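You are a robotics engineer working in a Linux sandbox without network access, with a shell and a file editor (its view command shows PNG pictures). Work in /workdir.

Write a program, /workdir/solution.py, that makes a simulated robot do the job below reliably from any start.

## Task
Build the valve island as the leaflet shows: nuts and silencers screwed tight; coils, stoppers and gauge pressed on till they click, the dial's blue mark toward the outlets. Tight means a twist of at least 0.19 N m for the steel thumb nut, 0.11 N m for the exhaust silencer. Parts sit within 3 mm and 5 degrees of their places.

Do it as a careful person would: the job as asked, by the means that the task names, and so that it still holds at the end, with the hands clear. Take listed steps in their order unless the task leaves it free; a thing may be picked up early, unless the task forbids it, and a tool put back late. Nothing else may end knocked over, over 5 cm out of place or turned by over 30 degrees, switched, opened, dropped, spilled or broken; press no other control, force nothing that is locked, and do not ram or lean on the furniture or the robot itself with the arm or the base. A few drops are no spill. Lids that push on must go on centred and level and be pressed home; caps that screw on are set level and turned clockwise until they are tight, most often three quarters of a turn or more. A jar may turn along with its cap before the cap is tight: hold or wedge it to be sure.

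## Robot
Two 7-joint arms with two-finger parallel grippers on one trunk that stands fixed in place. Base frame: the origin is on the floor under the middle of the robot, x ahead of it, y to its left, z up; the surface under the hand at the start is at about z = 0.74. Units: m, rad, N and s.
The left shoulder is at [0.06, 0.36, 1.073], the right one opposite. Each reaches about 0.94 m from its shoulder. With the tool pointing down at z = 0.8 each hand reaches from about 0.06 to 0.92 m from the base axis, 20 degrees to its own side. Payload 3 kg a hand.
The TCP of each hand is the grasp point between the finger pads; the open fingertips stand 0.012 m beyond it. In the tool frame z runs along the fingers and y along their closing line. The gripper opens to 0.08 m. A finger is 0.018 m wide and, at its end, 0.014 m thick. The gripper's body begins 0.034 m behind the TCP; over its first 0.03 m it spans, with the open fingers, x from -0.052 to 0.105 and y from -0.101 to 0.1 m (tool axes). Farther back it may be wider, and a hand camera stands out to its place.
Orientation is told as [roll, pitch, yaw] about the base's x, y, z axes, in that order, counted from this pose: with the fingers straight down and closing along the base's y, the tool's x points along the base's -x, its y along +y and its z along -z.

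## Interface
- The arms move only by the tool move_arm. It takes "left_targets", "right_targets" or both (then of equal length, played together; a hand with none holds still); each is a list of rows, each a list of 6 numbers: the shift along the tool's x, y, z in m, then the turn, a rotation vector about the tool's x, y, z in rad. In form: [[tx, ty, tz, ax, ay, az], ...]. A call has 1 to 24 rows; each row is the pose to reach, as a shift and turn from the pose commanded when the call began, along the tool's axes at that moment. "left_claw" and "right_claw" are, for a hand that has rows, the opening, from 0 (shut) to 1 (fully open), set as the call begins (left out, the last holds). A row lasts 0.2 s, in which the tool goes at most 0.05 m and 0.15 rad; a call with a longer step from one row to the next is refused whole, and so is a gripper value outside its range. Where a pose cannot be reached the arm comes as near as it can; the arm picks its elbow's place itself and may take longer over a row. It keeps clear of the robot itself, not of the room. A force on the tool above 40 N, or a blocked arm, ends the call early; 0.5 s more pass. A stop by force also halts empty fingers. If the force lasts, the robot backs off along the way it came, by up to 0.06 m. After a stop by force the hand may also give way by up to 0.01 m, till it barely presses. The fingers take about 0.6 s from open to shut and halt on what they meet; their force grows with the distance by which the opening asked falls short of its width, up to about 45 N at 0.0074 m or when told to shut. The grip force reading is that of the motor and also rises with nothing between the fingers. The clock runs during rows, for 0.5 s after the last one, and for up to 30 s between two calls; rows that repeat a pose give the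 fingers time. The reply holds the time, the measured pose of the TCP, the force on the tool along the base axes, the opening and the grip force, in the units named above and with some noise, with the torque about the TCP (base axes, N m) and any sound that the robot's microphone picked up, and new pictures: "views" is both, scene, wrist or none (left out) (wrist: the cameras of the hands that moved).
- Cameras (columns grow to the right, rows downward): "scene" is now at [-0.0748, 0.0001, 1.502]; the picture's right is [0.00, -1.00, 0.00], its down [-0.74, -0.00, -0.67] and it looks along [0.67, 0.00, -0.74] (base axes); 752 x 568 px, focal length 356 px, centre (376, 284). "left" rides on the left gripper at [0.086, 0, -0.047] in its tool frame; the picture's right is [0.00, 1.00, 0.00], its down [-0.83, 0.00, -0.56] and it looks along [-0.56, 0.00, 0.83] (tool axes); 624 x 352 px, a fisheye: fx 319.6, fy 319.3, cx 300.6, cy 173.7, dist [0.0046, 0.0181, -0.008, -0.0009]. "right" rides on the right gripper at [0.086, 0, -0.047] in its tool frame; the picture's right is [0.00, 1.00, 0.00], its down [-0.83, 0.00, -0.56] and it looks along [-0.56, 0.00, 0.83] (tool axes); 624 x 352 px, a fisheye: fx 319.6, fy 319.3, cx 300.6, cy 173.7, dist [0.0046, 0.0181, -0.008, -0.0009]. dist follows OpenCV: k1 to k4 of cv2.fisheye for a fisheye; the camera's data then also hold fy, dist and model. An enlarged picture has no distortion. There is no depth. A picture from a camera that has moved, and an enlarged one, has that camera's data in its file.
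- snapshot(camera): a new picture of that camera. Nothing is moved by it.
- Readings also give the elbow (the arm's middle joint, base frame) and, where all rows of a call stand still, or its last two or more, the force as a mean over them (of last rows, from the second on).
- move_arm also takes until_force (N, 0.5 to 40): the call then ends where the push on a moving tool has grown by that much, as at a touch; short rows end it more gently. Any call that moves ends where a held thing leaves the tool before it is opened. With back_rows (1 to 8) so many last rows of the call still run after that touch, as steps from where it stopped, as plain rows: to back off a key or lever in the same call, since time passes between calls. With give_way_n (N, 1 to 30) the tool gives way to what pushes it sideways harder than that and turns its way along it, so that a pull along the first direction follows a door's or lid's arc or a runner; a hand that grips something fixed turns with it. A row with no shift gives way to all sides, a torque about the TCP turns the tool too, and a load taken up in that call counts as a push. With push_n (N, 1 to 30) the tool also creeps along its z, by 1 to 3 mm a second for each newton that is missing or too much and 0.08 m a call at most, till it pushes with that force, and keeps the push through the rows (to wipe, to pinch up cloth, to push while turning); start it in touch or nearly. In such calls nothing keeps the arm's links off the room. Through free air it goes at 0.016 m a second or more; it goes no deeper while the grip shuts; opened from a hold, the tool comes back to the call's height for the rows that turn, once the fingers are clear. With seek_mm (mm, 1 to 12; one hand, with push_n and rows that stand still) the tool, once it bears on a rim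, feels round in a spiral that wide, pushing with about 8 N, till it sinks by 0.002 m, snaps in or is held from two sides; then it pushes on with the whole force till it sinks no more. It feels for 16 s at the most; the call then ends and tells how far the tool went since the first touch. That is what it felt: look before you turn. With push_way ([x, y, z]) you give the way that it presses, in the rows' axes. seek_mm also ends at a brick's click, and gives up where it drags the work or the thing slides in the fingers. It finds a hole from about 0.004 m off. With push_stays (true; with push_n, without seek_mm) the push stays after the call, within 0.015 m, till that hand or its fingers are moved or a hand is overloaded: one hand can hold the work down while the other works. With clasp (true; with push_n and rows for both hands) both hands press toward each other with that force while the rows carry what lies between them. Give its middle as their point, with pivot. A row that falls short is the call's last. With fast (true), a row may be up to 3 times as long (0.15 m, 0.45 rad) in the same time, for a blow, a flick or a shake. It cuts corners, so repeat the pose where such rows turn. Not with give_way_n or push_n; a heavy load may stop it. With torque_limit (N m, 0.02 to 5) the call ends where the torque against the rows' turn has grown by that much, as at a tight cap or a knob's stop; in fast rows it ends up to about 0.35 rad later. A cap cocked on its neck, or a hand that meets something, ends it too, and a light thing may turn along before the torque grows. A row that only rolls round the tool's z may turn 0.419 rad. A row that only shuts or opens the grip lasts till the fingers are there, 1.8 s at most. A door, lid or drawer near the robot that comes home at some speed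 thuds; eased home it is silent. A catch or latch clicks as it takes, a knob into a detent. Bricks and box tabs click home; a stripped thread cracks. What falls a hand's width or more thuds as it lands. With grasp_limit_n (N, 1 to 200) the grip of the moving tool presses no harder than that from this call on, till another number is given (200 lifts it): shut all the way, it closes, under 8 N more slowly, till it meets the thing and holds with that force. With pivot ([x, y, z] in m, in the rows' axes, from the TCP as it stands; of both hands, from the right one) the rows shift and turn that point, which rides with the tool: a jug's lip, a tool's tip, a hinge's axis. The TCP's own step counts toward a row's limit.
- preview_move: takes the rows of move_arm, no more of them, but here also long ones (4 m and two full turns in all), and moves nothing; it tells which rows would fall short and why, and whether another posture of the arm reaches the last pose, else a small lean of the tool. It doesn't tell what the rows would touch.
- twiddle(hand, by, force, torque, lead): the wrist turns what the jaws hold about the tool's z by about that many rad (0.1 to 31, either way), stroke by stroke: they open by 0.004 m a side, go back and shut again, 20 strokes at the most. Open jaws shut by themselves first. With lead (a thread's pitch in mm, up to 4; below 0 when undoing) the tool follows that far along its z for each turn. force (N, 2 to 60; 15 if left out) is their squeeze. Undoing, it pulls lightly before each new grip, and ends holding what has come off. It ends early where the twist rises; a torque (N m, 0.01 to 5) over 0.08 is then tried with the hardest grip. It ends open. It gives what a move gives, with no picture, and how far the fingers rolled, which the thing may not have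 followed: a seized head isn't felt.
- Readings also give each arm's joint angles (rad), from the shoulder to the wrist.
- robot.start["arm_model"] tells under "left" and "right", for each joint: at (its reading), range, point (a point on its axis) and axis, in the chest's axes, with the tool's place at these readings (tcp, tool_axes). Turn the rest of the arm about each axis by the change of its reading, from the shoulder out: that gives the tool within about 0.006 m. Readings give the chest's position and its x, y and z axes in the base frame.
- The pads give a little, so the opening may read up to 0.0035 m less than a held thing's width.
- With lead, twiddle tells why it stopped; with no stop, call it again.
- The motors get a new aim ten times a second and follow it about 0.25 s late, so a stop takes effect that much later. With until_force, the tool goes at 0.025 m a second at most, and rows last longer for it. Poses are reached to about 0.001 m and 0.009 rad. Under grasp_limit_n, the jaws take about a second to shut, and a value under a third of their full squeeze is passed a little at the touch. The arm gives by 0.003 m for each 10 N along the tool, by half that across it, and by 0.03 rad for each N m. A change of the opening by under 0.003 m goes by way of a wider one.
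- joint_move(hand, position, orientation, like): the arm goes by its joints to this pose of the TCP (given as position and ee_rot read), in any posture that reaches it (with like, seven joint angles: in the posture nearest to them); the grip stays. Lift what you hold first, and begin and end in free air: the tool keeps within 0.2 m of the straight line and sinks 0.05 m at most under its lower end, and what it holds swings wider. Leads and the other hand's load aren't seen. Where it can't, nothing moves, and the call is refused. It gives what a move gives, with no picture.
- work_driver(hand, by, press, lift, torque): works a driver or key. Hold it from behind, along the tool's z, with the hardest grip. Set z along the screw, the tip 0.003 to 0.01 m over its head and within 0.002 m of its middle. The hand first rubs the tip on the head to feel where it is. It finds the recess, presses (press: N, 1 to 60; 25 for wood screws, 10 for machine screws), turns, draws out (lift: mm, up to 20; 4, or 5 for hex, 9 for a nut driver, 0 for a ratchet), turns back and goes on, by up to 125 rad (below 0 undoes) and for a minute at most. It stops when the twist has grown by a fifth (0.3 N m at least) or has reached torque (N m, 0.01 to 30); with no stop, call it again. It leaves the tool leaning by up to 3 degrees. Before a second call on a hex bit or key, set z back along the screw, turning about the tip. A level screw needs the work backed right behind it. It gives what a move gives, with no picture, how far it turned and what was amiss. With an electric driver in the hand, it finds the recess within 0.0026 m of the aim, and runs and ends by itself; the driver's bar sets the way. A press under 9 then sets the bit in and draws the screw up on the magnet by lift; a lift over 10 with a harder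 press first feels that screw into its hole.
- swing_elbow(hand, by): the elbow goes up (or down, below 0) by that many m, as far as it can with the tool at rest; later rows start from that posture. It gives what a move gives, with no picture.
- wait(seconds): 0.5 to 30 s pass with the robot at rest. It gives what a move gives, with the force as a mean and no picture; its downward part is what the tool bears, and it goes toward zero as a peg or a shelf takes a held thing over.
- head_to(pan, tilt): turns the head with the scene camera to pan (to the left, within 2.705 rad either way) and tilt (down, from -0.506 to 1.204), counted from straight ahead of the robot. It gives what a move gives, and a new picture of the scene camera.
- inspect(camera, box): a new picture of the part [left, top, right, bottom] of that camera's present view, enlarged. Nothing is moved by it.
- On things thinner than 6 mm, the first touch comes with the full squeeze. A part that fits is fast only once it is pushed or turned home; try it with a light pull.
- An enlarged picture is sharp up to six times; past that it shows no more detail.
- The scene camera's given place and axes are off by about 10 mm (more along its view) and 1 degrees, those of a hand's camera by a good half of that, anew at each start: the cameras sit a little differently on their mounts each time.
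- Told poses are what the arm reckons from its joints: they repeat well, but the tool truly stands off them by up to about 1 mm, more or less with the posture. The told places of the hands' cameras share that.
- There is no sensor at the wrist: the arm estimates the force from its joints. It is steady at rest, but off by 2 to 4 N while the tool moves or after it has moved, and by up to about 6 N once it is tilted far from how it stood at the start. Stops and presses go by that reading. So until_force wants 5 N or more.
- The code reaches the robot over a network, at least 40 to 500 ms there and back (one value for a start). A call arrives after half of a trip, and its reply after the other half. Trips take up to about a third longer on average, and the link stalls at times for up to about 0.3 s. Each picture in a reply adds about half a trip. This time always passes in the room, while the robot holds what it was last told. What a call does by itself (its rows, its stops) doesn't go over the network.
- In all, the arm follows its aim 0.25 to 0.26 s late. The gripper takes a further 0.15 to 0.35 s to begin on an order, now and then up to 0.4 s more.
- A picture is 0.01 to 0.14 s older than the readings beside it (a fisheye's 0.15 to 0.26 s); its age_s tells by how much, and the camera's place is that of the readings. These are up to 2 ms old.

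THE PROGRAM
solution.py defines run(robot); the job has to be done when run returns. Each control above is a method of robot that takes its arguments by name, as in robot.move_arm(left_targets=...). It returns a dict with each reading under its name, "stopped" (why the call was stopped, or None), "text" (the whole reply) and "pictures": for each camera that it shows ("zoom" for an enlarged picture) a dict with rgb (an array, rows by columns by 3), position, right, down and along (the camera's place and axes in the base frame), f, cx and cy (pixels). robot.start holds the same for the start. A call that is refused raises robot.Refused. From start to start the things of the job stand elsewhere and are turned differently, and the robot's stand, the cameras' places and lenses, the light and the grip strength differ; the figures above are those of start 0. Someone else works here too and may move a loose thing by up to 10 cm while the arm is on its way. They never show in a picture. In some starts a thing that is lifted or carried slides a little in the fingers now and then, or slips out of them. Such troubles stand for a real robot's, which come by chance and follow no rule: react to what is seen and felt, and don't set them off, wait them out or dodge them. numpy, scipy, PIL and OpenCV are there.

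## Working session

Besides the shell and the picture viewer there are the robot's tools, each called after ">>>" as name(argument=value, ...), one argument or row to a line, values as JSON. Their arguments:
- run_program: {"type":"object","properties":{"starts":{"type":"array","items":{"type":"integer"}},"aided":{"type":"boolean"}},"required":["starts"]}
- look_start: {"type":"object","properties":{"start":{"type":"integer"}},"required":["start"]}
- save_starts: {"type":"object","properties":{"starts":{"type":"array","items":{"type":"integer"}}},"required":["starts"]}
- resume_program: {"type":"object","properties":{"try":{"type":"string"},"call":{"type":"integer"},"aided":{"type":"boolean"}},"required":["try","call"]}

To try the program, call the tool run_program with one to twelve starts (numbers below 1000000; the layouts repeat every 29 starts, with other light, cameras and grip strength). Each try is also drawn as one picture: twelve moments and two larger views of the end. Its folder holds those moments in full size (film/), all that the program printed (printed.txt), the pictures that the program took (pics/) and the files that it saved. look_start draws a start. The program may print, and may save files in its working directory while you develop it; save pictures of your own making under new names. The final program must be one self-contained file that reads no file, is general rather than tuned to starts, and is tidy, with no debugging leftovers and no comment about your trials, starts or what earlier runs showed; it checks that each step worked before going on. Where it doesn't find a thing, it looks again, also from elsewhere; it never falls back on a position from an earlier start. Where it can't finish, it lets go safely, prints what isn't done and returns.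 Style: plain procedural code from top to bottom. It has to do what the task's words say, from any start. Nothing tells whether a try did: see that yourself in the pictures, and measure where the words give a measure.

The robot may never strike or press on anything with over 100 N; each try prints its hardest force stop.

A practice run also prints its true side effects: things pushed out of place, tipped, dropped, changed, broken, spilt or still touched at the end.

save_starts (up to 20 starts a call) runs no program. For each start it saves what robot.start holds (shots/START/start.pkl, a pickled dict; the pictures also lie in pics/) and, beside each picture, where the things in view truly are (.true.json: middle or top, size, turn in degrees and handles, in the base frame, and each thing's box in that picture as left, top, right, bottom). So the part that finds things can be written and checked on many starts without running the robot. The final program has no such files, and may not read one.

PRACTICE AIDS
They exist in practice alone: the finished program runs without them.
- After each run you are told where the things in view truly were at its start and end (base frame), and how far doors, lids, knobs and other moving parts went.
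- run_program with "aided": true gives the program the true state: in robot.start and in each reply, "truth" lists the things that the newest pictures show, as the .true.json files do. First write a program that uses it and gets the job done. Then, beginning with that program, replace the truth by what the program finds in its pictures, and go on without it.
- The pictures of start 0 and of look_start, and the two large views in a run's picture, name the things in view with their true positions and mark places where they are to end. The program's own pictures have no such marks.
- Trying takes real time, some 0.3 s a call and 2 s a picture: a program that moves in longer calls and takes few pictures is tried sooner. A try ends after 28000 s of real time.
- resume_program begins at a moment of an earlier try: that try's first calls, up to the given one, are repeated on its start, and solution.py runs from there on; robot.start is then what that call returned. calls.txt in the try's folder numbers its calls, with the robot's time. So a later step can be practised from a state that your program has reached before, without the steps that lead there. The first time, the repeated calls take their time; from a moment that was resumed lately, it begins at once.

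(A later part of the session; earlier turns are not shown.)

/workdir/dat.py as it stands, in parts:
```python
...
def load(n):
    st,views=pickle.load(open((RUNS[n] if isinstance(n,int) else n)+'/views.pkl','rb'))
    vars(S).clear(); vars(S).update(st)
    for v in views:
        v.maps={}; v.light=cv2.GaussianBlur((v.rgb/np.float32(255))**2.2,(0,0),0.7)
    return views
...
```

```bash
cd /workdir; cat src/h_job.py; cat src/a_base.py
```

```text
# ---------------------------------------------------------------- the job

def begin(robot):
    """Set up the state from the start readings."""
    start = robot.start
    vars(S).clear()
    S.robot, S.chest, S.random = robot, np.array(start["chest position"]), np.random.default_rng(0)
    S.arm_model = {hand: SimpleNamespace(**{key: np.array(value) for key, value in start["arm_model"][hand].items()})
                   for hand in HANDS}
    for model in S.arm_model.values():
        model.axis, model.tool_axes = unit(model.axis), Rotation.from_matrix(model.tool_axes).as_matrix()
    S.tool, S.joints, S.width, S.held = {}, {}, {}, dict.fromkeys(HANDS)
    S.latched = 0  # clips that have snapped, less those that have popped
    S.mirages = []  # places where the head camera saw a part that was not there
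    S.doubted = None  # kind of part that may have been left standing in a seat
    note(start)
    S.aim = dict(S.tool)
    S.lens, S.mount, S.white = {}, {}, {}
    for camera, picture in start["pictures"].items():
        view = as_view(camera, picture)
        pose = inverse(S.tool[camera]) @ view.told if camera in HANDS else view.told
        S.lens[camera] = SimpleNamespace(pose=pose, f=view.f, centre=view.centre,
                                         size=np.array(view.rgb.shape[1::-1]))
        S.mount[camera] = np.zeros(6)
    S.manifold, S.leaflet, S.mats = Thing("manifold"), Thing("leaflet"), [Thing("left mat"), Thing("right mat")]
    S.parts = [Thing(kind) for kind, _ in SEATS]
    S.things = [S.manifold, S.leaflet] + S.mats + S.parts
    chart()


def choose(kind, seat):
    """The part to take next for a seat, and a plan: one that lies on the manifold, the easiest, or one in the way."""
    if all(part.pose is None for part in loose(kind)):
        survey(head_views())
        sweep([kind], len(loose(kind)) - 1)
    parts = [part for part in loose(kind) if part.pose is not None]
    if not parts:
        raise Trouble(f"no picture shows a loose {kind}")
    parts = [part for part in parts if on_manifold(part)] or parts
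    for planner in (plan_fitting, plan_staging, plan_push):
        options = [(part, plan) for part in parts if (plan := planner(part, seat))]
        if options:
            return min(options, key=lambda option: option[1].cost)
        if planner is plan_staging:
            others = [other for other in loose() if other.pose is not None and other.kind != kind]
            gaps = {other: length(middle_of(other) - middle_of(parts[0])) for other in others}
            for other in sorted(others, key=gaps.get):
                if gaps[other] < 0.1 and (plan := plan_staging(other, None)):
                    return other, plan
    raise Trouble(f"no hand finds room to take a {kind}")


def take(part, plan, seat):
    """Grasp a part; if it cannot go straight to the seat, get it to a better place. Gives the plan as carried out."""
    plan = approach(part, plan, seat)
    log("plan", part.kind, plan.hand, "fit" if plan.seat is not None else "stage" if plan.push is None else "push", round(plan.cost, 2), middle_of(part), untwist(DOWN @ plan.grip) / MM_DEG)  # DEV
    if plan.push is not None:
        push_away(part, plan)
        return plan
    grasp(part, plan)
    if plan.spot is not None:
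        lift(plan.hand)
        set_down(plan.hand, plan)
    return plan


def make_way():
    """Move the parts that the growing island would shut in while there is still room."""
    for part in loose():
        near = part.pose is not None and length(middle_of(part) - middle_of(S.manifold)) < 0.25
        if near and shut_in(part) and (plan := plan_staging(part, None)):
            take(part, plan, None)


def install(kind, seat):
    """Bring a part to its seat, by way of free spots if need be."""
    for _ in range(8):
        part, plan = choose(kind, seat)
        plan = take(part, plan, seat if part.kind == kind else None)
        if plan.seat is not None:
            break
    else:
        raise Trouble(f"no {kind} can be taken so that it fits")
    S.doubted = kind
    for attempt in range(3):
        if attempt or not in_seat(part, seat, 4 * MM):
            line_up(plan.hand, plan)
        if push_home(plan.hand, seat):
            break
    else:
        raise Trouble(f"the {kind} does not go into its seat")
    S.held[plan.hand] = None
    if kind in SCREWS:
        turn_screw(plan.hand, part, seat, 2 * np.pi)
        part.pose = shift(z=-PITCH) @ part.pose
    let_go(plan.hand, NARROW)
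    check_seated(plan.hand, part, seat)
    return part


def screw_down(part, seat, gap):
    """Turn a screw that stands in its seat till only the gap is left under it, or with no gap till it is tight."""
    for _ in range(5):
        plan = plan_turning(part, seat)
        hand = plan.hand
        visit(part, seat, plan)
        way = off_seat(part, seat).height - gap
        if gap and way < 0.5 * MM:
            return
        close_on(hand, part, plan.grip, plan.width)
        if gap:
            turn_screw(hand, part, seat, 2 * np.pi * way / PITCH)
        tight = not gap and turn_screw(hand, part, seat, 2.3 * np.pi * way / PITCH + 1, TWISTS[part.kind])
        part.pose = S.manifold.pose @ seat @ shift(z=gap)
        let_go(hand, NARROW)
        check_seated(hand, part, seat)
        way = off_seat(part, seat).height - gap
        if gap and way < 0.5 * MM or tight and way < 2.2 * MM:
            return
    raise Trouble(f"the {part.kind} does not come tight")


def secure_clips():
    """If fewer clips are latched than are fitted, press them home again, the latest first."""
    seats = [seat for kind, seat in SEATS if kind in CLIPS and occupant(seat)]
    for seat in seats[::-1]:
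        if S.latched < len(seats):
            S.doubted = occupant(seat).kind
            press_on(occupant(seat), seat)
    S.latched = len(seats)


def fit(kind, seat, gap):
    """One step of the job."""
    part = occupant(seat) or install(kind, seat)
    if kind in SCREWS:
        S.doubted = kind
        screw_down(part, seat, gap)
    secure_clips()
    S.doubted = None


def free_hands():
    """Put down what a hand still holds, and draw both hands back."""
    for hand in HANDS:
        held = S.held[hand]
        if held:
            lift(hand)
            plan = plan_spot(held.part, None, hand, inverse(held.pose)[None], np.array([held.width]), np.zeros(1),
                             S.joints[hand][None])
            if plan is None:
                raise Trouble(f"there is no spot to put down the {held.part.kind}")
            set_down(hand, plan)
        elif S.tool[hand][2, 3] < TABLE + 0.11:
            let_go(hand, NARROW)
    for hand in HANDS:
        park(hand)


def persist(step, *arguments):
    """Do a step; after a trouble free the hands, look at the bench again and try anew. Tells whether it worked."""
    for attempt in range(12):
        try:
            if attempt and step is not free_hands:
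                free_hands()
                if step is not survey_bench:
                    survey_again()
            step(*arguments)
            return True
        except (Trouble, S.robot.Refused, ValueError, cv2.error) as trouble:
            print(f"Trouble: {trouble}.")
            log("TROUBLE", trouble, "" if isinstance(trouble, Trouble) else __import__("traceback").format_exc())  # DEV
    return False


def job_steps():
    """The leaflet's steps. One nut alone would tip the bar, so the first stops short till the second is tight."""
    nuts = [seat for kind, seat in SEATS if kind == "nut"]
    nut_steps = [("nut", nuts[0], 0.6 * MM), ("nut", nuts[1], 0), ("nut", nuts[0], 0), ("nut", nuts[1], 0)]
    others = [(kind, seat, 0) for kind, seat in SEATS if kind != "nut"]
    return others[:5] + nut_steps + others[5:]


def run(robot):
    """Survey the bench, then do the steps in their order; one whose part has come off is done again."""
    begin(robot)
    job = job_steps()
    left = list(range(len(job)))
    if persist(survey_bench):
        persist(make_way)
        for _ in range(2 * len(job)):
            if not left or not persist(fit, *job[left[0]]):
                break
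            left = [k for k, (_, seat, _) in enumerate(job) if k in left[1:] or not occupant(seat)]
    persist(free_hands)
    print("Not done: " + ", ".join(job[k][0] for k in left) if left else "The valve island is built.")
"""Build the valve island: valves, clamp bar, nuts, silencers, coils, stoppers, gauge.

Every thing on the bench has a small solid model, which is matched to the
pictures first by its colours and then by its edges. The same models give a
height map that keeps the hands clear. A part that cannot be taken from above
by a hand that also reaches its seat is first stood up on a free spot.

Poses are 4 x 4 matrices in the base frame; lengths are in metres, except in
the model tables, which are in millimetres.
"""
from dataclasses import dataclass
from types import SimpleNamespace

import cv2
import numpy as np
from scipy.optimize import least_squares
from scipy.spatial.transform import Rotation

MM = 0.001
DEG = np.pi / 180
MM_DEG = np.repeat([MM, DEG], 3)
TABLE = 0.74
HANDS = ("left", "right")
UP = np.array([0.0, 0.0, 1.0])

# What is known during a run: the robot, its readings, the cameras and the things.
S = SimpleNamespace()


class Trouble(Exception):
    """A step did not work; the text tells what was seen or felt."""


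@dataclass(eq=False)
class Thing:
    """Something on the bench. Its pose is None while it is not found; a fitted part has a seat on the manifold."""
    kind: str
    pose: np.ndarray = None
    seat: np.ndarray = None


def log(*words): pass  # DEV
# ---------------------------------------------------------------- geometry

def frame(position=(0, 0, 0), rotation=np.eye(3)):
    """Pose, or array of poses, from positions and rotation matrices."""
    position, rotation = np.asarray(position, float), np.asarray(rotation, float)
    pose = np.zeros(np.broadcast_shapes(position.shape[:-1], rotation.shape[:-2]) + (4, 4))
    pose[..., :3, :3], pose[..., :3, 3], pose[..., 3, 3] = rotation, position, 1
    return pose


def shift(x=0.0, y=0.0, z=0.0):
    return frame(np.stack(np.broadcast_arrays(x, y, z), -1))


def turn(x=0.0, y=0.0, z=0.0):
    """Pure rotation by the rotation vector (x, y, z)."""
    vector = np.stack(np.broadcast_arrays(x, y, z), -1).astype(float)
    matrices = Rotation.from_rotvec(vector.reshape(-1, 3)).as_matrix()
    return frame(rotation=matrices.reshape(vector.shape + (3,)))


def twist(six):
    """Pose from a shift and a rotation vector."""
    six = np.moveaxis(np.asarray(six, float), -1, 0)
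    return shift(*six[:3]) @ turn(*six[3:])


def untwist(pose):
    turns = Rotation.from_matrix(pose[..., :3, :3].reshape(-1, 3, 3)).as_rotvec()
    return np.concatenate([pose[..., :3, 3], turns.reshape(pose.shape[:-2] + (3,))], -1)


def inverse(pose):
    back = np.swapaxes(pose[..., :3, :3], -1, -2)
    return frame(-(back @ pose[..., :3, 3:])[..., 0], back)


def moved(pose, points):
    """Points (n, 3) as carried by a pose or by each of an array of poses."""
    return points @ np.swapaxes(pose[..., :3, :3], -1, -2) + pose[..., None, :3, 3]


def length(vectors):
    return np.linalg.norm(vectors, axis=-1)


def unit(vectors):
    return vectors / np.maximum(length(vectors), 1e-12)[..., None]


def tilt(pose):
    """Angle between a pose's z axis and the vertical."""
    return np.arccos(np.clip(pose[..., 2, 2], -1, 1))


def heading(pose):
    return np.arctan2(pose[..., 1, 0], pose[..., 0, 0])


def wrapped(angle):
    return (angle + np.pi) % (2 * np.pi) - np.pi


def blend(start, end, share):
    """Poses on the straight way from start to end."""
    return start @ twist(np.multiply.outer(share, untwist(inverse(start) @ end)))


def grid(*axes):
    return [a.ravel() for a in np.meshgrid(*axes, indexing="ij")]


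def circle(count):
    return np.arange(count) * 2 * np.pi / count


def cells(low, high, spacing):
    """Middles of equal cells, no wider than spacing, that fill low..high."""
    count = max(1, int(np.ceil((high - low) / spacing)))
    return low + (np.arange(count) + 0.5) * (high - low) / count


DOWN = turn(y=np.pi)
```

```bash
cd /workdir; sed -n '320p' runs/020_start44/log.txt | cut -c200-700; cat dev/hooks.py | head -70; grep -n "^ *30[0-9]\b" runs/020_start44/calls.txt | cut -c1-400
```

```text
one', ([-0.337, -0.658, -0.143, 2.712, -0.098, 1.082, -0.405], [0.944, 0.237, -0.131, 2.559, 0.089, 0.349, 0.086])]
# ======== development hooks
import pickle as _pk, time as _time, os as _os, traceback as _tb
np.set_printoptions(precision=2, suppress=True, linewidth=250)
_D = SimpleNamespace(calls=0, views=0, clock=0, t0=_time.time(), truth=None)
def log(*words):
    words = [np.round(w, 4).tolist() if isinstance(w, np.ndarray) and abs(w).max() < 1.2 and w.size == 3 else w for w in words]
    with open('log.txt', 'a') as f:
        print(f'[{_D.calls} v{_D.views} {_D.clock:.0f}s r{_time.time()-_D.t0:.0f} c{_time.process_time():.0f}]', ' '.join(str(w) for w in words).replace('np.float32', '').replace('np.float64', ''), file=f)
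class _Robot:
    def __init__(s, robot): s._r = robot; s.start = robot.start; s.Refused = robot.Refused
    def __getattr__(s, name):
        f = getattr(s._r, name)
        def call(**k):
            _D.calls += 1
            r = f(**k)
            _D.clock = r.get('clock', _D.clock); _D.truth = r.get('truth', _D.truth)
            odd = [l[:230].replace("; the commanded pose now lies on the row's line, as far along as the tool got", '') for l in r['text'].split('\n') if name != 'inspect' and 'joints allow' not in l and not l.startswith(('stops so far', 'clock', 'left_', 'right_', 'chest', 'head pan'))]
            if 'torque_limit' in k or 'until_force' in k or 'push_n' in k:
                h = 'left' if 'left_targets' in k else 'right'; odd.append((r[h + '_contact_force'], r[h + '_torque'][2], r[h + '_grasp_force']))
            if r['stopped'] and 'as much as was asked' not in r['stopped'] and 'torque' not in r['stopped']: odd.append((r['left_joint angles'], r['right_joint angles']))
            if odd or name == 'joint_move': log('   >', name, odd)
            return r
        return call
def _state():
    return {k: v for k, v in vars(S).items() if k not in ('robot', 'heights', 'widened', 'roomy', 'last', 'finds')}
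def _save(obj, path):
    import io
    class P(_pk.Pickler):
        def reducer_override(s, o):
            if isinstance(o, Thing): return (SimpleNamespace, (), dict(vars(o)))
            return NotImplemented
    with open(path, 'wb') as f: P(f).dump(obj)
def _restore(st):
    new = {id(t): Thing(**vars(t)) for t in st['things']}
    vars(S).clear(); vars(S).update(st)
    S.things = [new[id(t)] for t in st['things']]; S.manifold, S.leaflet, *rest = S.things; S.mats, S.parts = rest[:2], rest[2:]
    for h in S.held.values():
        if h: h.part = new[id(h.part)]
_photograph = photograph
def photograph(camera, target, radius):
    v = _photograph(camera, target, radius)
    _os.makedirs('vw', exist_ok=True)
    d = {k: x for k, x in vars(v).items() if k not in ('light', 'maps', 'rgb')}
    d.update(png=cv2.imencode('.png', v.rgb)[1], target=np.array(target), truth=_D.truth)
    _save((_state(), d), f'vw/{_D.views}.pkl'); _D.views += 1
    return v
_persist = persist
def persist(step, *a):
    if step is fit:
        _D.left -= 1; S.step = getattr(S, 'step', -1) + 1
        _save(_state(), f'state_{_D.calls}.pkl'); log('=====', S.step, a[0], a[1][:3, 3] / MM)
        if _D.left < 0: return False
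    return _persist(step, *a)
_run = run
def run(robot):
    robot = _Robot(robot); _D.left = globals().get('_LIMIT', 99)
    try:
        if _os.path.exists('/workdir/dev/resume.txt') and robot.start.get('clock', 0) > 1:
            path, count = open('/workdir/dev/resume.txt').read().split(); _D.left = int(count)
            _restore(_pk.load(open(path, 'rb'))); S.robot = robot; chart(); _D.calls = int(path.split('_')[-1][:-4])
            left = job_steps()[S.step:]; S.step -= 1
            while left and persist(fit, *left[0]): left.pop(0)
            persist(free_hands)
        else:
            _run(robot)
    except Exception:
        log(_tb.format_exc()); print(_tb.format_exc()[-600:])
    import resource; log('END', resource.getrusage(0).ru_maxrss // 1000, 'MB')
300:300 747.7 s move_arm
301:301 749.2 s move_arm
302:302 751.7 s move_arm
303:303 752.7 s move_arm
304:304 754.3 s move_arm
305:305 756.4 s move_arm
306:306 758.0 s move_arm
307:307 759.5 s move_arm
308:308 763.0 s move_arm
309:309 763.1 s inspect
```

```bash
cd /workdir; cat src/d_arm.py
```

```text
# ---------------------------------------------------------------- arm kinematics

PARKED = {"left": shift(0.36, 0.52, 1.06) @ DOWN, "right": shift(0.37, -0.43, 1.06) @ DOWN}


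def other_hand(hand):
    return HANDS[hand == "left"]


def arm_frames(hand, joints):
    """Tool poses, joint axes and joint places for joint angles (n, 7)."""
    model = S.arm_model[hand]
    rotation = np.tile(np.eye(3), (len(joints), 1, 1))
    offset = np.tile(S.chest, (len(joints), 1))
    axes, places = [], []
    for axis, point, angle in zip(model.axis, model.point, (joints - model.at).T):
        axes.append(rotation @ axis)
        places.append(rotation @ point + offset)
        cross = np.cross(np.eye(3), axis)
        angle = angle[:, None, None]
        rotation = rotation @ (np.eye(3) + np.sin(angle) * cross + (1 - np.cos(angle)) * (cross @ cross))
        offset = places[-1] - rotation @ point
    tool = frame(rotation @ model.tcp + offset, rotation @ model.tool_axes.T)
    return tool, np.stack(axes, 1), np.stack(places, 1)


def joint_room(hand):
    """Usable joint ranges: short of the stops and of the fully stretched elbow."""
    low, high = S.arm_model[hand].range.T + np.array([[0.1], [-0.1]])
    low[3] = 0.53
    return low, high


def tool_misses(hand, joints, goals):
    """How each joint would move the tool, and how far that is from its goal; a radian counts as 0.3 m."""
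    tool, axes, places = arm_frames(hand, joints)
    jacobian = np.concatenate([np.cross(axes, tool[:, None, :3, 3] - places), 0.3 * axes], 2)
    return jacobian, np.c_[goals[:, :3, 3] - tool[:, :3, 3], 0.3 * untwist(goals @ inverse(tool))[:, 3:]]


def least_motion(jacobian, error):
    square = np.swapaxes(jacobian, 1, 2) @ jacobian + 1e-4 * np.eye(6)
    return (jacobian @ np.linalg.solve(square, error[..., None]))[..., 0]


def solve_from(hand, goals, joints):
    """Damped least-squares inverse kinematics from given first guesses."""
    low, high = joint_room(hand)
    joints = np.clip(joints, low, high)
    busy = np.arange(len(goals))
    reached = np.zeros(len(goals), bool)
    for step in range(45):
        now = joints[busy]
        jacobian, error = tool_misses(hand, now, goals[busy])
        reached[busy] = length(error) < 0.4 * MM
        relax = np.maximum(low + 0.35 - now, 0) - np.maximum(now - high + 0.35, 0)
        relax[:, 2] -= 0.15 * now[:, 2]
        relax *= step < 15
        error -= (relax[:, None] @ jacobian)[:, 0]
        change = least_motion(jacobian * np.where((now <= low) | (now >= high), 0.3, 1)[..., None], error) + relax
        change *= np.minimum(1, 0.5 / np.maximum(abs(change).max(1), 1e-9))[:, None]
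        go_on = ~reached[busy] | (step < 12)
        joints[busy[go_on]] = np.clip(now + change, low, high)[go_on]
        busy = busy[go_on]
        if not len(busy):
            break
    return joints, reached


def led_joints(hand, way):
    """The joints along a way of tool poses. Led by its tool, an arm moves its joints as little as it can."""
    joints = [S.joints[hand][None]]
    for pose in np.repeat(way, 2, 0):
        joints.append(joints[-1] + least_motion(*tool_misses(hand, joints[-1], pose[None])))
    return np.vstack(joints)


def posture_cost(hand, joints):
    """Near zero for an easy posture; grows near the stops, with a swung elbow and with a twisted forearm."""
    low, high = joint_room(hand)
    near_stop = np.maximum(0, 0.4 - np.minimum(joints - low, high - joints)) / 0.4
    twisted = 0.1 * joints[:, 4] ** 2 + 4 * np.maximum(abs(joints[:, 4]) - 1.6, 0)
    return (near_stop ** 2).sum(1) + 0.5 * joints[:, 2] ** 2 + twisted


def wrist_cost(hand, joints):
    """Grows where the last joint has little room left for turning a screw."""
    low, high = joint_room(hand)
    return 3 * np.maximum(1.2 - np.minimum(joints[..., 6] - low[6], high[6] - joints[..., 6]), 0)


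def postures(hand, goals):
    """Joint angles for each goal and their cost, which is infinite out of reach."""
    model = S.arm_model[hand]
    best, cost = np.tile(model.at, (len(goals), 1)), np.full(len(goals), np.inf)
    away = goals[:, :3, 3] - shoulder(hand)
    wrist = length(away - 0.207 * goals[:, :3, 2])
    guess = np.tile([0, 0.5, 0, 1.7, 0, 0.9, 0], (len(goals), 1))
    guess[:, 0] = np.arctan2(away[:, 1], away[:, 0]) * model.axis[0, 2]
    tool, axes, _ = arm_frames(hand, guess)
    roll = (untwist(goals @ inverse(tool))[:, 3:] * axes[:, 6]).sum(1)
    middle = model.range[6].mean()
    roll = wrapped(roll - middle)
    for swing, other_way in ((0, 0), (0, 1), (0.9, 0), (-0.9, 0)):
        todo = np.flatnonzero((cost > 1) & (wrist < 0.81) & ((abs(roll) > 2.2) | (not other_way)))
        if not len(todo):
            continue
        guess[:, 6] = middle + roll - other_way * 2 * np.pi * np.sign(roll)
        guess[:, 2], guess[:, 4] = swing, -swing
        joints, reached = solve_from(hand, goals[todo], guess[todo])
        new = np.where(reached & arm_is_clear(hand, joints), posture_cost(hand, joints), np.inf)
        better = new < cost[todo]
        best[todo[better]], cost[todo[better]] = joints[better], new[better]
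    return best, cost


# ---------------------------------------------------------------- keeping clear

MAP_CORNER = np.array([0.1, -1.0])
MAP_SIZE = (1200, 2000)
MARGINS = (1, 2, 4, 7, 12)


def map_cell(points):
    """Flat index of the 1 mm map cell under each point."""
    row = np.clip(((points[..., 0] - MAP_CORNER[0]) / MM).astype(int), 0, MAP_SIZE[0] - 1)
    column = np.clip(((points[..., 1] - MAP_CORNER[1]) / MM).astype(int), 0, MAP_SIZE[1] - 1)
    return row * MAP_SIZE[1] + column


def height_map(things):
    """How high the table, or the topmost of these things, stands in each map cell."""
    heights = np.full(MAP_SIZE, TABLE, np.float32)
    for thing in things:
        if thing.pose is not None:
            points = moved(thing.pose, shape(thing.kind).skin)
            np.maximum.at(heights.reshape(-1), map_cell(points), points[:, 2].astype(np.float32))
    return cv2.morphologyEx(heights, cv2.MORPH_CLOSE, np.ones((3, 3), np.uint8))


def bench_middle():
    return (S.mats[0].pose[:2, 3] + S.mats[1].pose[:2, 3]) / 2


def shoulder(hand):
    return S.chest + S.arm_model[hand].point[0]


def chart(without=()):
    """Make the height map of the bench, and copies of it widened by each margin."""
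    heights = height_map([t for t in S.things if t not in without])
    if S.leaflet.pose is not None:
        back, right = ((bench_middle() + WALLS - MAP_CORNER) / MM).astype(int)
        heights[back:], heights[:, :max(right, 0)] = 2.0, 2.0
    S.heights = heights.reshape(-1)
    S.widened = [cv2.dilate(heights, cv2.getStructuringElement(cv2.MORPH_ELLIPSE, (2 * m + 1,) * 2)).reshape(-1)
                 for m in MARGINS]
    S.roomy = cv2.dilate(heights, np.ones((41, 41), np.uint8)).reshape(-1)


def box_points(x, y, z, spacing):
    """Points on the faces, edges and corners of a box given in millimetres."""
    axes = [np.linspace(a, b, max(2, int(np.ceil((b - a) / spacing)) + 1)) for a, b in (x, y, z)]
    points = np.stack(grid(*axes), 1)
    outer = ((points == points.min(0)) | (points == points.max(0))).any(1)
    return points[outer] * MM


def hand_points(opening, closing):
    """Outline of the hand, with all that the fingers sweep between two openings."""
    outer, inner = opening / 2 / MM, closing / 2 / MM
    finger = np.vstack([box_points((-9, 9), (inner, outer + 15), (-9, 11.5), 6),
                        box_points((-10, 10), (outer + 12, outer + 21), (-18, -17), 7),
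                        box_points((-11, 11), (outer + 12, outer + 27), (-27, -25), 7)])
    return np.vstack([finger, finger * [1, -1, 1]] + [box_points(*box) for box in HAND_BODY])


def clearance(poses, points):
    """The widest margin (mm) that points carried by each pose keep sideways; 0 if none."""
    margin = np.zeros(len(poses))
    for first in range(0, len(poses), 200):
        world = moved(poses[first:first + 200].astype(np.float32), points.astype(np.float32))
        cell = map_cell(world)
        for width, heights in zip(MARGINS, S.widened):
            margin[first:first + 200][(world[..., 2] - heights[cell]).min(1) > 0.7 * MM] = width
    return margin


def arm_is_clear(hand, joints):
    """Whether wrist, forearm and elbow stay off the bench, the things on it, the walls and the other, parked hand."""
    tool, axes, places = arm_frames(hand, joints)
    wrist, elbow = places[:, 5], places[:, 3]
    middles = np.stack([wrist + 0.06 * axes[:, 5], wrist - 0.06 * axes[:, 5], places[:, 6],
                        wrist + 0.3 * (elbow - wrist), wrist + 0.6 * (elbow - wrist),
                        elbow + 0.05 * axes[:, 3], elbow - 0.05 * axes[:, 3]], 1)
    ball = unit(np.array([d for d in zip(*grid([-1, 0, 1], [-1, 0, 1], [-1, 0])) if any(d)], float))
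    points = (middles[:, :, None] + 0.06 * ball).reshape(len(joints), -1, 3)
    own = np.concatenate([middles, moved(tool, np.outer([-0.06], UP))], 1)
    parked = moved(PARKED[other_hand(hand)], np.outer([-0.04, -0.2], UP))
    apart = length(own[:, :, None] - parked).min((1, 2)) > 0.3
    return apart & (points[..., 2] > S.roomy[map_cell(points)]).all(1)


# ---------------------------------------------------------------- moving

def note(reply):
    """Keep the readings of a reply."""
    for hand in HANDS:
        angles = Rotation.from_euler("xyz", reply[hand + "_ee_rot"]).as_matrix()
        S.tool[hand] = frame(reply[hand + "_position"], angles) @ DOWN
        S.joints[hand] = np.array(reply[hand + "_joint angles"])
        S.width[hand] = reply[hand + "_width"]
        if S.held[hand]:
            S.held[hand].part.pose = S.tool[hand] @ S.held[hand].pose
    return listen(reply)


def check_grip(hand, stop):
    """After a move, make sure that the hand still has what it held."""
    held = S.held[hand]
    if held and (S.width[hand] < 4 * MM or "left the tool" in stop):
        S.held[hand] = None
        raise Trouble(f"the {held.part.kind} has left the fingers")


def play_rows(hand, poses, opening=None, **options):
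    """One call of move_arm through these tool poses. Tracks the commanded pose, which a stop leaves on the way."""
    way = np.concatenate([S.aim[hand][None], poses])
    options[hand + "_targets"] = untwist(inverse(way[0]) @ poses).tolist()
    if opening is not None:
        options[hand + "_claw"] = float(np.clip(opening / 0.08, 0, 1))
    reply = note(S.robot.move_arm(**options))
    aim, stop = poses[-1], reply["stopped"] or ""
    if stop:
        passed = blend(way[:-1], way[1:], np.linspace(0, 1, 41)).reshape(-1, 4, 4)
        aim = passed[np.argmin(length(untwist(inverse(passed) @ S.tool[hand]) / MM_DEG))]
    S.aim[hand] = S.tool[hand] if "push_n" in options or "measured" in stop or off_goal(hand, aim) else aim
    check_grip(hand, stop)
    return reply


def trim(hand):
    """In free air, count the tool's standing error toward the commanded pose, so that later moves make up for it."""
    error = untwist(inverse(S.aim[hand]) @ S.tool[hand]).reshape(2, 3)
    gain = np.maximum(0.3, 1 - np.array([0.5 * MM, 0.3 * DEG]) / np.maximum(length(error), 1e-9))
    S.aim[hand] = S.aim[hand] @ twist((error * gain[:, None]).ravel())


def rows_along(way, speed):
    """Rows along a way of poses, shorter near the bench, and for each the index of the pose that it has passed."""
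    steps = untwist(inverse(way[:-1]) @ way[1:])
    speed = np.minimum(speed, np.interp(way[1:, 2, 3] - TABLE, [0.08, 0.16], [0.018, 0.046]))
    effort = np.r_[0, np.cumsum(np.maximum(length(steps[:, :3]) / speed, length(steps[:, 3:]) / 0.14) + 1e-9)]
    marks = np.interp(np.linspace(0, effort[-1], int(effort[-1]) + 2)[1:], effort, np.arange(len(way)))
    passed = np.minimum(marks.astype(int), len(steps) - 1)
    return way[passed] @ twist(steps[passed] * (marks - passed)[:, None]), passed


def follow(hand, way, speed=0.046, opening=None, **options):
    """Go along a way of poses and come to rest at its end."""
    while True:
        poses, passed = rows_along(np.concatenate([S.aim[hand][None], way]), speed)
        if len(poses) <= 21:
            return play_rows(hand, np.concatenate([poses, poses[-1:]]), opening, **options)
        reply = play_rows(hand, poses[:20], opening, **options)
        if reply["stopped"] or "out of reach" in reply["text"]:
            return reply
        way = way[passed[19]:]


def off_goal(hand, goal):
    off = untwist(inverse(goal) @ S.tool[hand])
    return length(off[:3]) > 3 * MM or length(off[3:]) > 0.03


def glide(hand, goal, speed=0.046):
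    """Straight move through free air; on the way down it ends at a touch."""
    options = {"until_force": 14} if goal[2, 3] < S.aim[hand][2, 3] else {}
    for _ in range(2):
        stop = follow(hand, goal[None], speed, **options)["stopped"]
        if stop:
            raise Trouble(f"the {hand} hand was stopped on its way ({stop})")
        if not off_goal(hand, goal):
            return trim(hand)
        log("off goal", untwist(inverse(goal) @ S.tool[hand]) / MM_DEG)  # DEV
    raise Trouble(f"the {hand} hand did not arrive")


def touch(hand, goal, force=6.0):
    """Slow straight move that ends at a touch. Tells whether it did."""
    return bool(follow(hand, goal[None], 4 * MM, until_force=force)["stopped"])


def set_fingers(hand, opening, force=None, rows=1):
    options = {} if force is None else {"grasp_limit_n": force}
    return play_rows(hand, np.tile(S.aim[hand], (rows, 1, 1)), opening, **options)


def free_way(hand, goal, joints, opening):
    """A way for the tool and what it holds to a goal: straight for the joints, and arched as high as it must be."""
    held = S.held[hand]
    chart(without=[held.part] if held else [])
    points = hand_points(max(S.width[hand], opening or 0), S.width[hand])
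    if held:
        points = np.vstack([points, moved(held.pose, shape(held.part.kind).points)])
    share = np.linspace(0, 1, 61)[1:]
    way = arm_frames(hand, S.joints[hand] + np.outer(share, joints - S.joints[hand]))[0]
    way = way @ blend(np.eye(4), inverse(way[-1]) @ goal, share)
    inward = unit((shoulder(hand) - way[:, :3, 3]) * [1, 1, 0])
    arch = np.minimum(1, np.minimum(share, 1 - share) / 0.15)[:, None]
    best, most = way, -1
    for rise, pull in ((0, 0), (0.03, 0.01), (0.03, 0.06), (0.07, 0.03), (0.07, 0.12), (0.13, 0.1), (0.1, 0.2)):
        arched = frame(arch * (rise * UP + pull * inward)) @ way
        margins = clearance(shift(z=-10 * MM) @ arched, points)
        worth = np.sort(margins)[:12].sum()
        if worth > most:
            best, most = arched, worth
        if margins.min() >= min(MARGINS[-1], max(margins[[0, -1]].min(), 1)):
            return arched
    return best


def lead(hand, way, opening=None):
    """Lead the tool along a way through free air."""
    if stop := follow(hand, way, opening=opening)["stopped"]:
        raise Trouble(f"the {hand} hand was stopped on its way ({stop})")


def keeps_clear(hand, led):
    """Whether an arm that goes through these joints is clear, at the latest soon after it has set out."""
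    clear = arm_is_clear(hand, led)
    return clear[min(np.argmax(clear), 20):].all()


def leads_well(hand, way, joints):
    """Whether the arm, led along a way, keeps clear and within its ranges, and ends in about this posture."""
    led, (low, high) = led_joints(hand, way), S.arm_model[hand].range.T
    log("led", abs(led[-1] - joints).max().round(2), keeps_clear(hand, led), ((led > low) & (led < high)).all())  # DEV
    return abs(led[-1] - joints).max() < 0.6 and ((led > low) & (led < high)).all() and keeps_clear(hand, led)


def raised(hand, pose, joints):
    """A pose well above the bench near this one, and its joints."""
    inward = unit((shoulder(hand) - pose[:3, 3]) * [1, 1, 0])
    poses = frame(max(TABLE + 0.21 - pose[2, 3], 0) * UP + np.outer([0, 0.04, 0.08, 0.12, -0.06], inward)) @ pose
    found, reached = solve_from(hand, poses, np.tile(joints, (len(poses), 1)))
    return poses[np.argmax(reached)], found[np.argmax(reached)]


def swing_arm(hand, goal, joints):
    """One call of joint_move. Tells whether the robot found a way."""
    angles = Rotation.from_matrix((goal @ DOWN)[:3, :3]).as_euler("xyz")
    try:
        reply = note(S.robot.joint_move(hand=hand, position=goal[:3, 3].tolist(), orientation=angles.tolist(),
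                                        like=joints.tolist()))
    except S.robot.Refused:
        log("refused", S.joints[hand], joints)  # DEV
        return False
    S.aim[hand] = S.tool[hand] if off_goal(hand, goal) else goal
    check_grip(hand, reply["stopped"] or "")
    if reply["stopped"]:
        raise Trouble(f"the {hand} arm was stopped in a change of posture ({reply['stopped']})")
    return True


def change_posture(hand, goal, joints):
    """Go by the joints, high above the bench, to over the goal. Where that is refused, lead the tool part way."""
    log("posture", S.joints[hand], joints)  # DEV
    lead(hand, free_way(hand, *raised(hand, S.aim[hand], S.joints[hand]), None))
    goal, joints = raised(hand, goal, joints)
    for share in (0.25, 0.35, 0.5, 1):
        if swing_arm(hand, goal, joints):
            return
        leg = S.joints[hand] + share * (joints - S.joints[hand])
        way = free_way(hand, *raised(hand, arm_frames(hand, leg[None])[0][0], leg), None)
        if not keeps_clear(hand, led_joints(hand, way)):
            raise Trouble(f"the {hand} arm finds no way to change its posture")
        lead(hand, way)


def travel(hand, goal, joints, opening=None):
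    """Take the hand to a pose in free air: by the joints where leading the tool would swing the elbow astray."""
    if goal is not PARKED[hand]:
        park(other_hand(hand))
    way = free_way(hand, goal, joints, opening)
    if direct := leads_well(hand, way, joints):
        lead(hand, way, opening)
    if not direct or off_goal(hand, goal) or abs(S.joints[hand] - joints).max() > 0.8:
        change_posture(hand, goal, joints)
        lead(hand, free_way(hand, goal, joints, opening), opening)
    if off_goal(hand, goal):
        raise Trouble(f"the {hand} hand did not arrive")
    trim(hand)


def park(hand):
    if off_goal(hand, PARKED[hand]):
        travel(hand, PARKED[hand], postures(hand, PARKED[hand][None])[0][0])
```

```bash
cd /workdir; cat two.py | head -30; ls runs/020_start44 | head -40; sed -n '295,322p' runs/020_start44/calls.txt | cut -c1-200; grep -n "plan nut\|plan silencer" runs/020_start44/log.txt | cut -c1-200
```

```text
from vw import *
ims=[];names=[]
for a in sys.argv[3:]:
    r,ns=a.split(':')
    for n in ns.split(','):
        raw=n.endswith('r'); v=getv(r,int(n.rstrip('r'))); ims.append(v.rgb if raw else overlay(v)); names.append(r.split('start')[-1]+':'+n)
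mont(ims,'/workdir/v/m.png',int(sys.argv[1]),int(sys.argv[2]),names)
calls.txt
film
film.png
log.txt
pics
printed.txt
solution.py
state_109.pkl
state_126.pkl
state_142.pkl
state_216.pkl
state_277.pkl
state_297.pkl
state_328.pkl
state_37.pkl
state_405.pkl
state_508.pkl
state_525.pkl
state_546.pkl
state_55.pkl
state_563.pkl
state_580.pkl
state_683.pkl
state_718.pkl
state_92.pkl
vw
295 739.3 s move_arm
296 740.8 s move_arm
297 740.9 s inspect
298 745.2 s move_arm
299 745.3 s inspect
300 747.7 s move_arm
301 749.2 s move_arm
302 751.7 s move_arm
303 752.7 s move_arm
304 754.3 s move_arm
305 756.4 s move_arm
306 758.0 s move_arm
307 759.5 s move_arm
308 763.0 s move_arm
309 763.1 s inspect
310 763.4 s inspect
311 763.6 s inspect
312 773.3 s move_arm
313 773.5 s inspect
314 802.2 s move_arm
315 802.3 s inspect
316 804.9 s move_arm
317 806.4 s move_arm
318 808.8 s move_arm
319 810.0 s move_arm
320 812.1 s move_arm
321 813.3 s move_arm
322 814.9 s move_arm
193:[148 v45 373s r733 c160] plan nut right fit 0.52 [0.6746, -0.1438, 0.752] [   0.      0.    -18.2    -0.     -0.   -140.67]
221:[170 v53 453s r900 c217] plan nut right fit 0.52 [0.5591, -0.4624, 0.752] [  0.     0.   -18.2    0.    -0.    27.35]
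260:[220 v59 571s r1046 c230] plan nut right fit 0.57 [0.8448, -0.2998, 0.7518] [   0.     0.   -20.4   -0.    -0.  -108.2]
349:[332 v74 833s r1457 c284] plan silencer right fit 0.38 [0.7382, -0.1395, 0.7598] [  0.     0.   -31.6    0.    -0.    75.31]
392:[409 v80 977s r1670 c295] plan silencer right fit 0.43 [0.611, -0.4086, 0.7677] [  0.     0.   -31.6    0.    -0.    -7.26]
420:[432 v88 1056s r1799 c337] plan silencer right fit 0.45 [0.6241, -0.4554, 0.76] [  0.     0.   -31.6    0.    -0.   -32.64]
```

```bash
cd /workdir; python3 two.py 3 480 020_start44:45,46,65,66,67,68 
```

```text
(no output)
```

View /workdir/v/m.png

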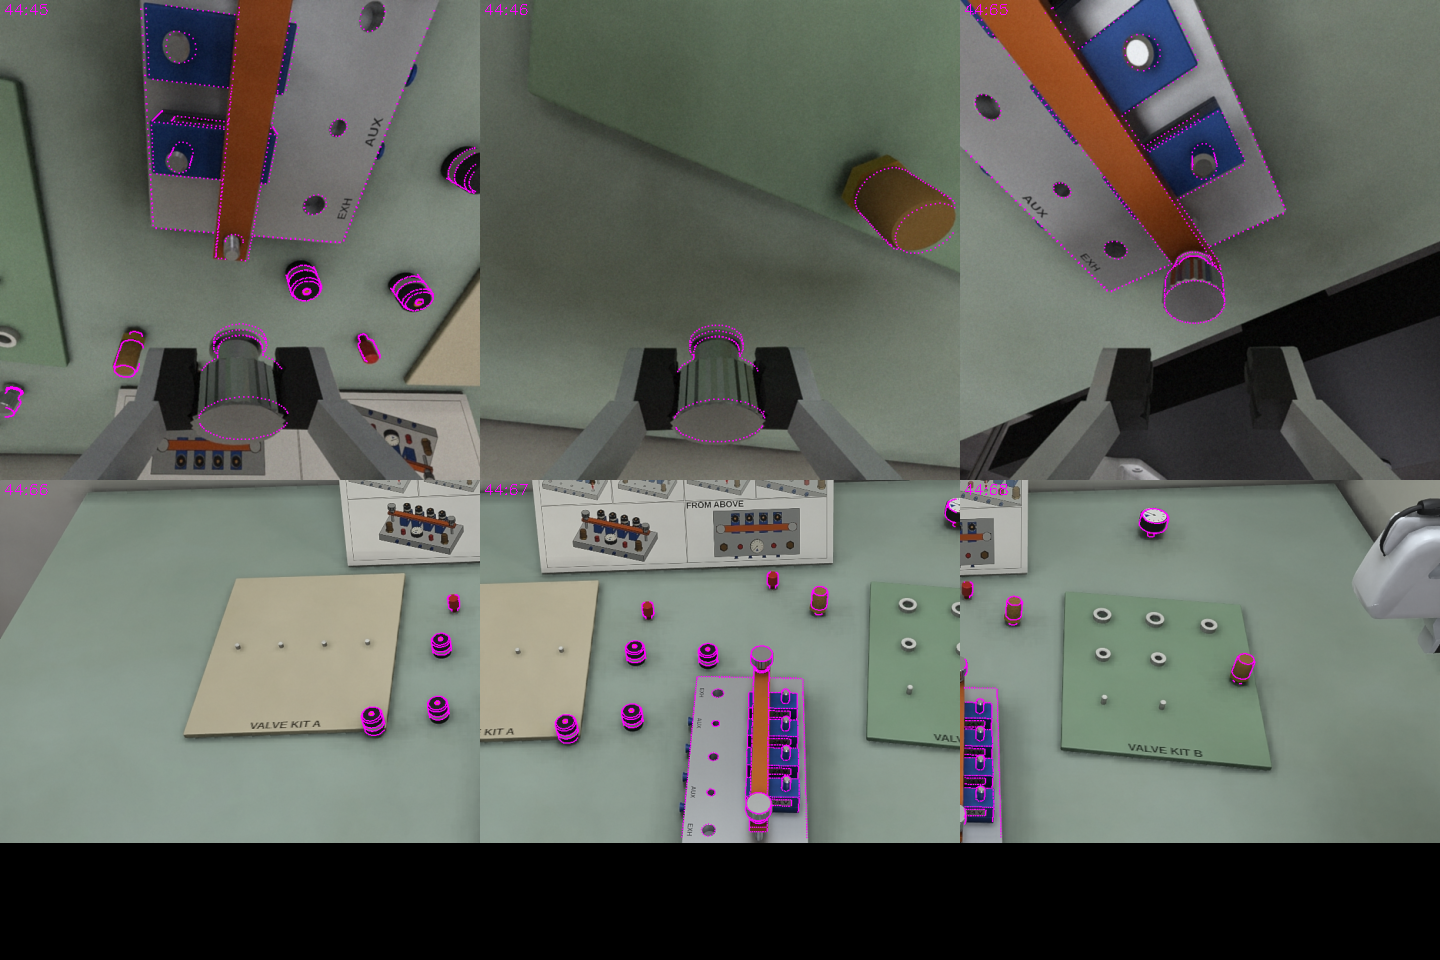

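View /workdir/runs/020_start44/film.png

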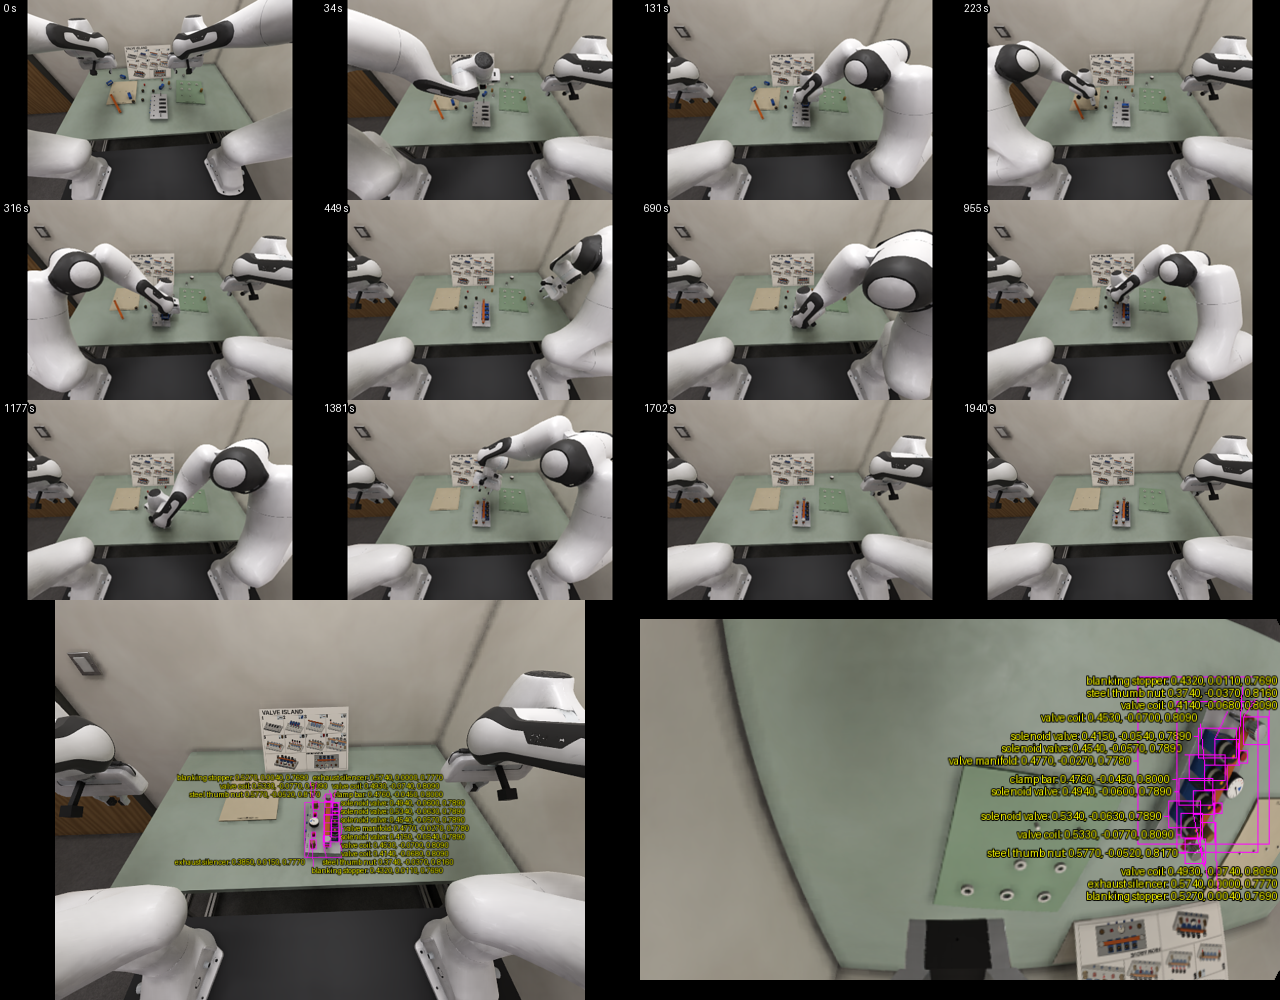

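```bash
cd /workdir; grep -l "passed its limit" runs/01[6-9]*/log.txt runs/020*/log.txt; for f in runs/01[6-9]*/log.txt runs/020*/log.txt; do grep -B2 "> .*passed its limit" $f | sed -e 's/the force on the tool passed its limit at//; s/(the readings are from after the stop); the commanded pose is now the measured one//' | cut -c1-260; done; python3 -c "
import pickle,numpy as np
s=pickle.load(open('shots/0/start.pkl','rb')); print(np.array(s['arm_model']['right']['range']))"
```

```text
runs/017_start7/log.txt
runs/018_start15/log.txt
runs/020_start44/log.txt
[152 v44 355s r671 c113]   at [ -0.31  -0.15  10.35  -0.13  -0.2  -90.17] []
[152 v44 355s r671 c113]   at [ -0.31  -0.15  10.35  -0.13  -0.2  -90.17] []
[153 v44 356s r675 c113]    > move_arm ['stopped in row 3 (right hand):  40 N ', ([-2.8, -1.2, 0.4], -0.06, 43.4), ([-0.115, -0.698, -0.354, 2.71, -0.251, 1.108, -0.276], [0.405, 0.175, 0.319, 2.639, -0.175, 0.34, 0.667])]
--
[433 v85 958s r1595 c190]    > move_arm ['stopped in row 3 (right hand): the torque grew by the amount asked; the commanded pose is now the measured one', ([-1.4, -1.5, 3.2], -0.28, 43.3)]
[433 v85 958s r1595 c190] stroke 0.2 0.01 True 19.7
[435 v85 962s r1599 c190]    > move_arm ['stopped in row 1 (right hand):  40 N ', ([-0.166, -0.679, -0.305, 2.704, -0.209, 1.101, -0.309], [0.311, 0.248, 0.274, 2.714, -0.344, 0.201, -1.578])]
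[142 v42 329s r567 c114]    > move_arm [([-0.3, 2.8, 0.7], 0.08, 44.8)]
[142 v42 329s r567 c114]   at [ -0.05  -0.08  15.66   0.15  -0.01 -90.05] []
[143 v42 331s r570 c114]    > move_arm ['stopped in row 4 (right hand):  40 N ', ([-1.3, 2.1, 2.0], 0.08, 44.6), ([-0.49, -0.651, 0.002, 2.71, -0.002, 1.082, -0.487], [0.054, 0.588, 0.49, 1.983, -0.41, 0.679, -1.813])]
[303 v66 753s r1324 c243] shut nut 0.0251
[303 v66 753s r1325 c243] rolls -1.6 3.4 3.3065263238068257
[305 v66 756s r1331 c243]    > move_arm ['stopped in row 8 (right hand):  40 N ', ([-0.337, -0.658, -0.143, 2.712, -0.098, 1.082, -0.405], [0.944, 0.237, -0.131, 2.559, 0.089, 0.349, 0.086])]
--
[774 v155 1829s r2932 c539] led 0.32 True True
[777 v155 1837s r2937 c539]    > move_arm [([0.1, -0.8, -0.5], 0.12, 2.2)]
[778 v155 1838s r2938 c539]    > move_arm ['stopped in row 4 (right hand):  40 N ', ([-0.3, -2.1, 1.2], 0.11, 0.0), ([-0.061, -0.702, -0.396, 2.7, -0.279, 1.119, -0.25], [0.508, 0.463, 0.246, 2.285, -0.272, 0.424, 1.058])]
[[-2.86234  2.86234]
 [-1.72788  1.72788]
 [-2.86234  2.86234]
 [ 0.10472  3.03687]
 [-2.86234  2.86234]
 [-0.57596  3.12414]
 [-3.64774  2.07694]]
```

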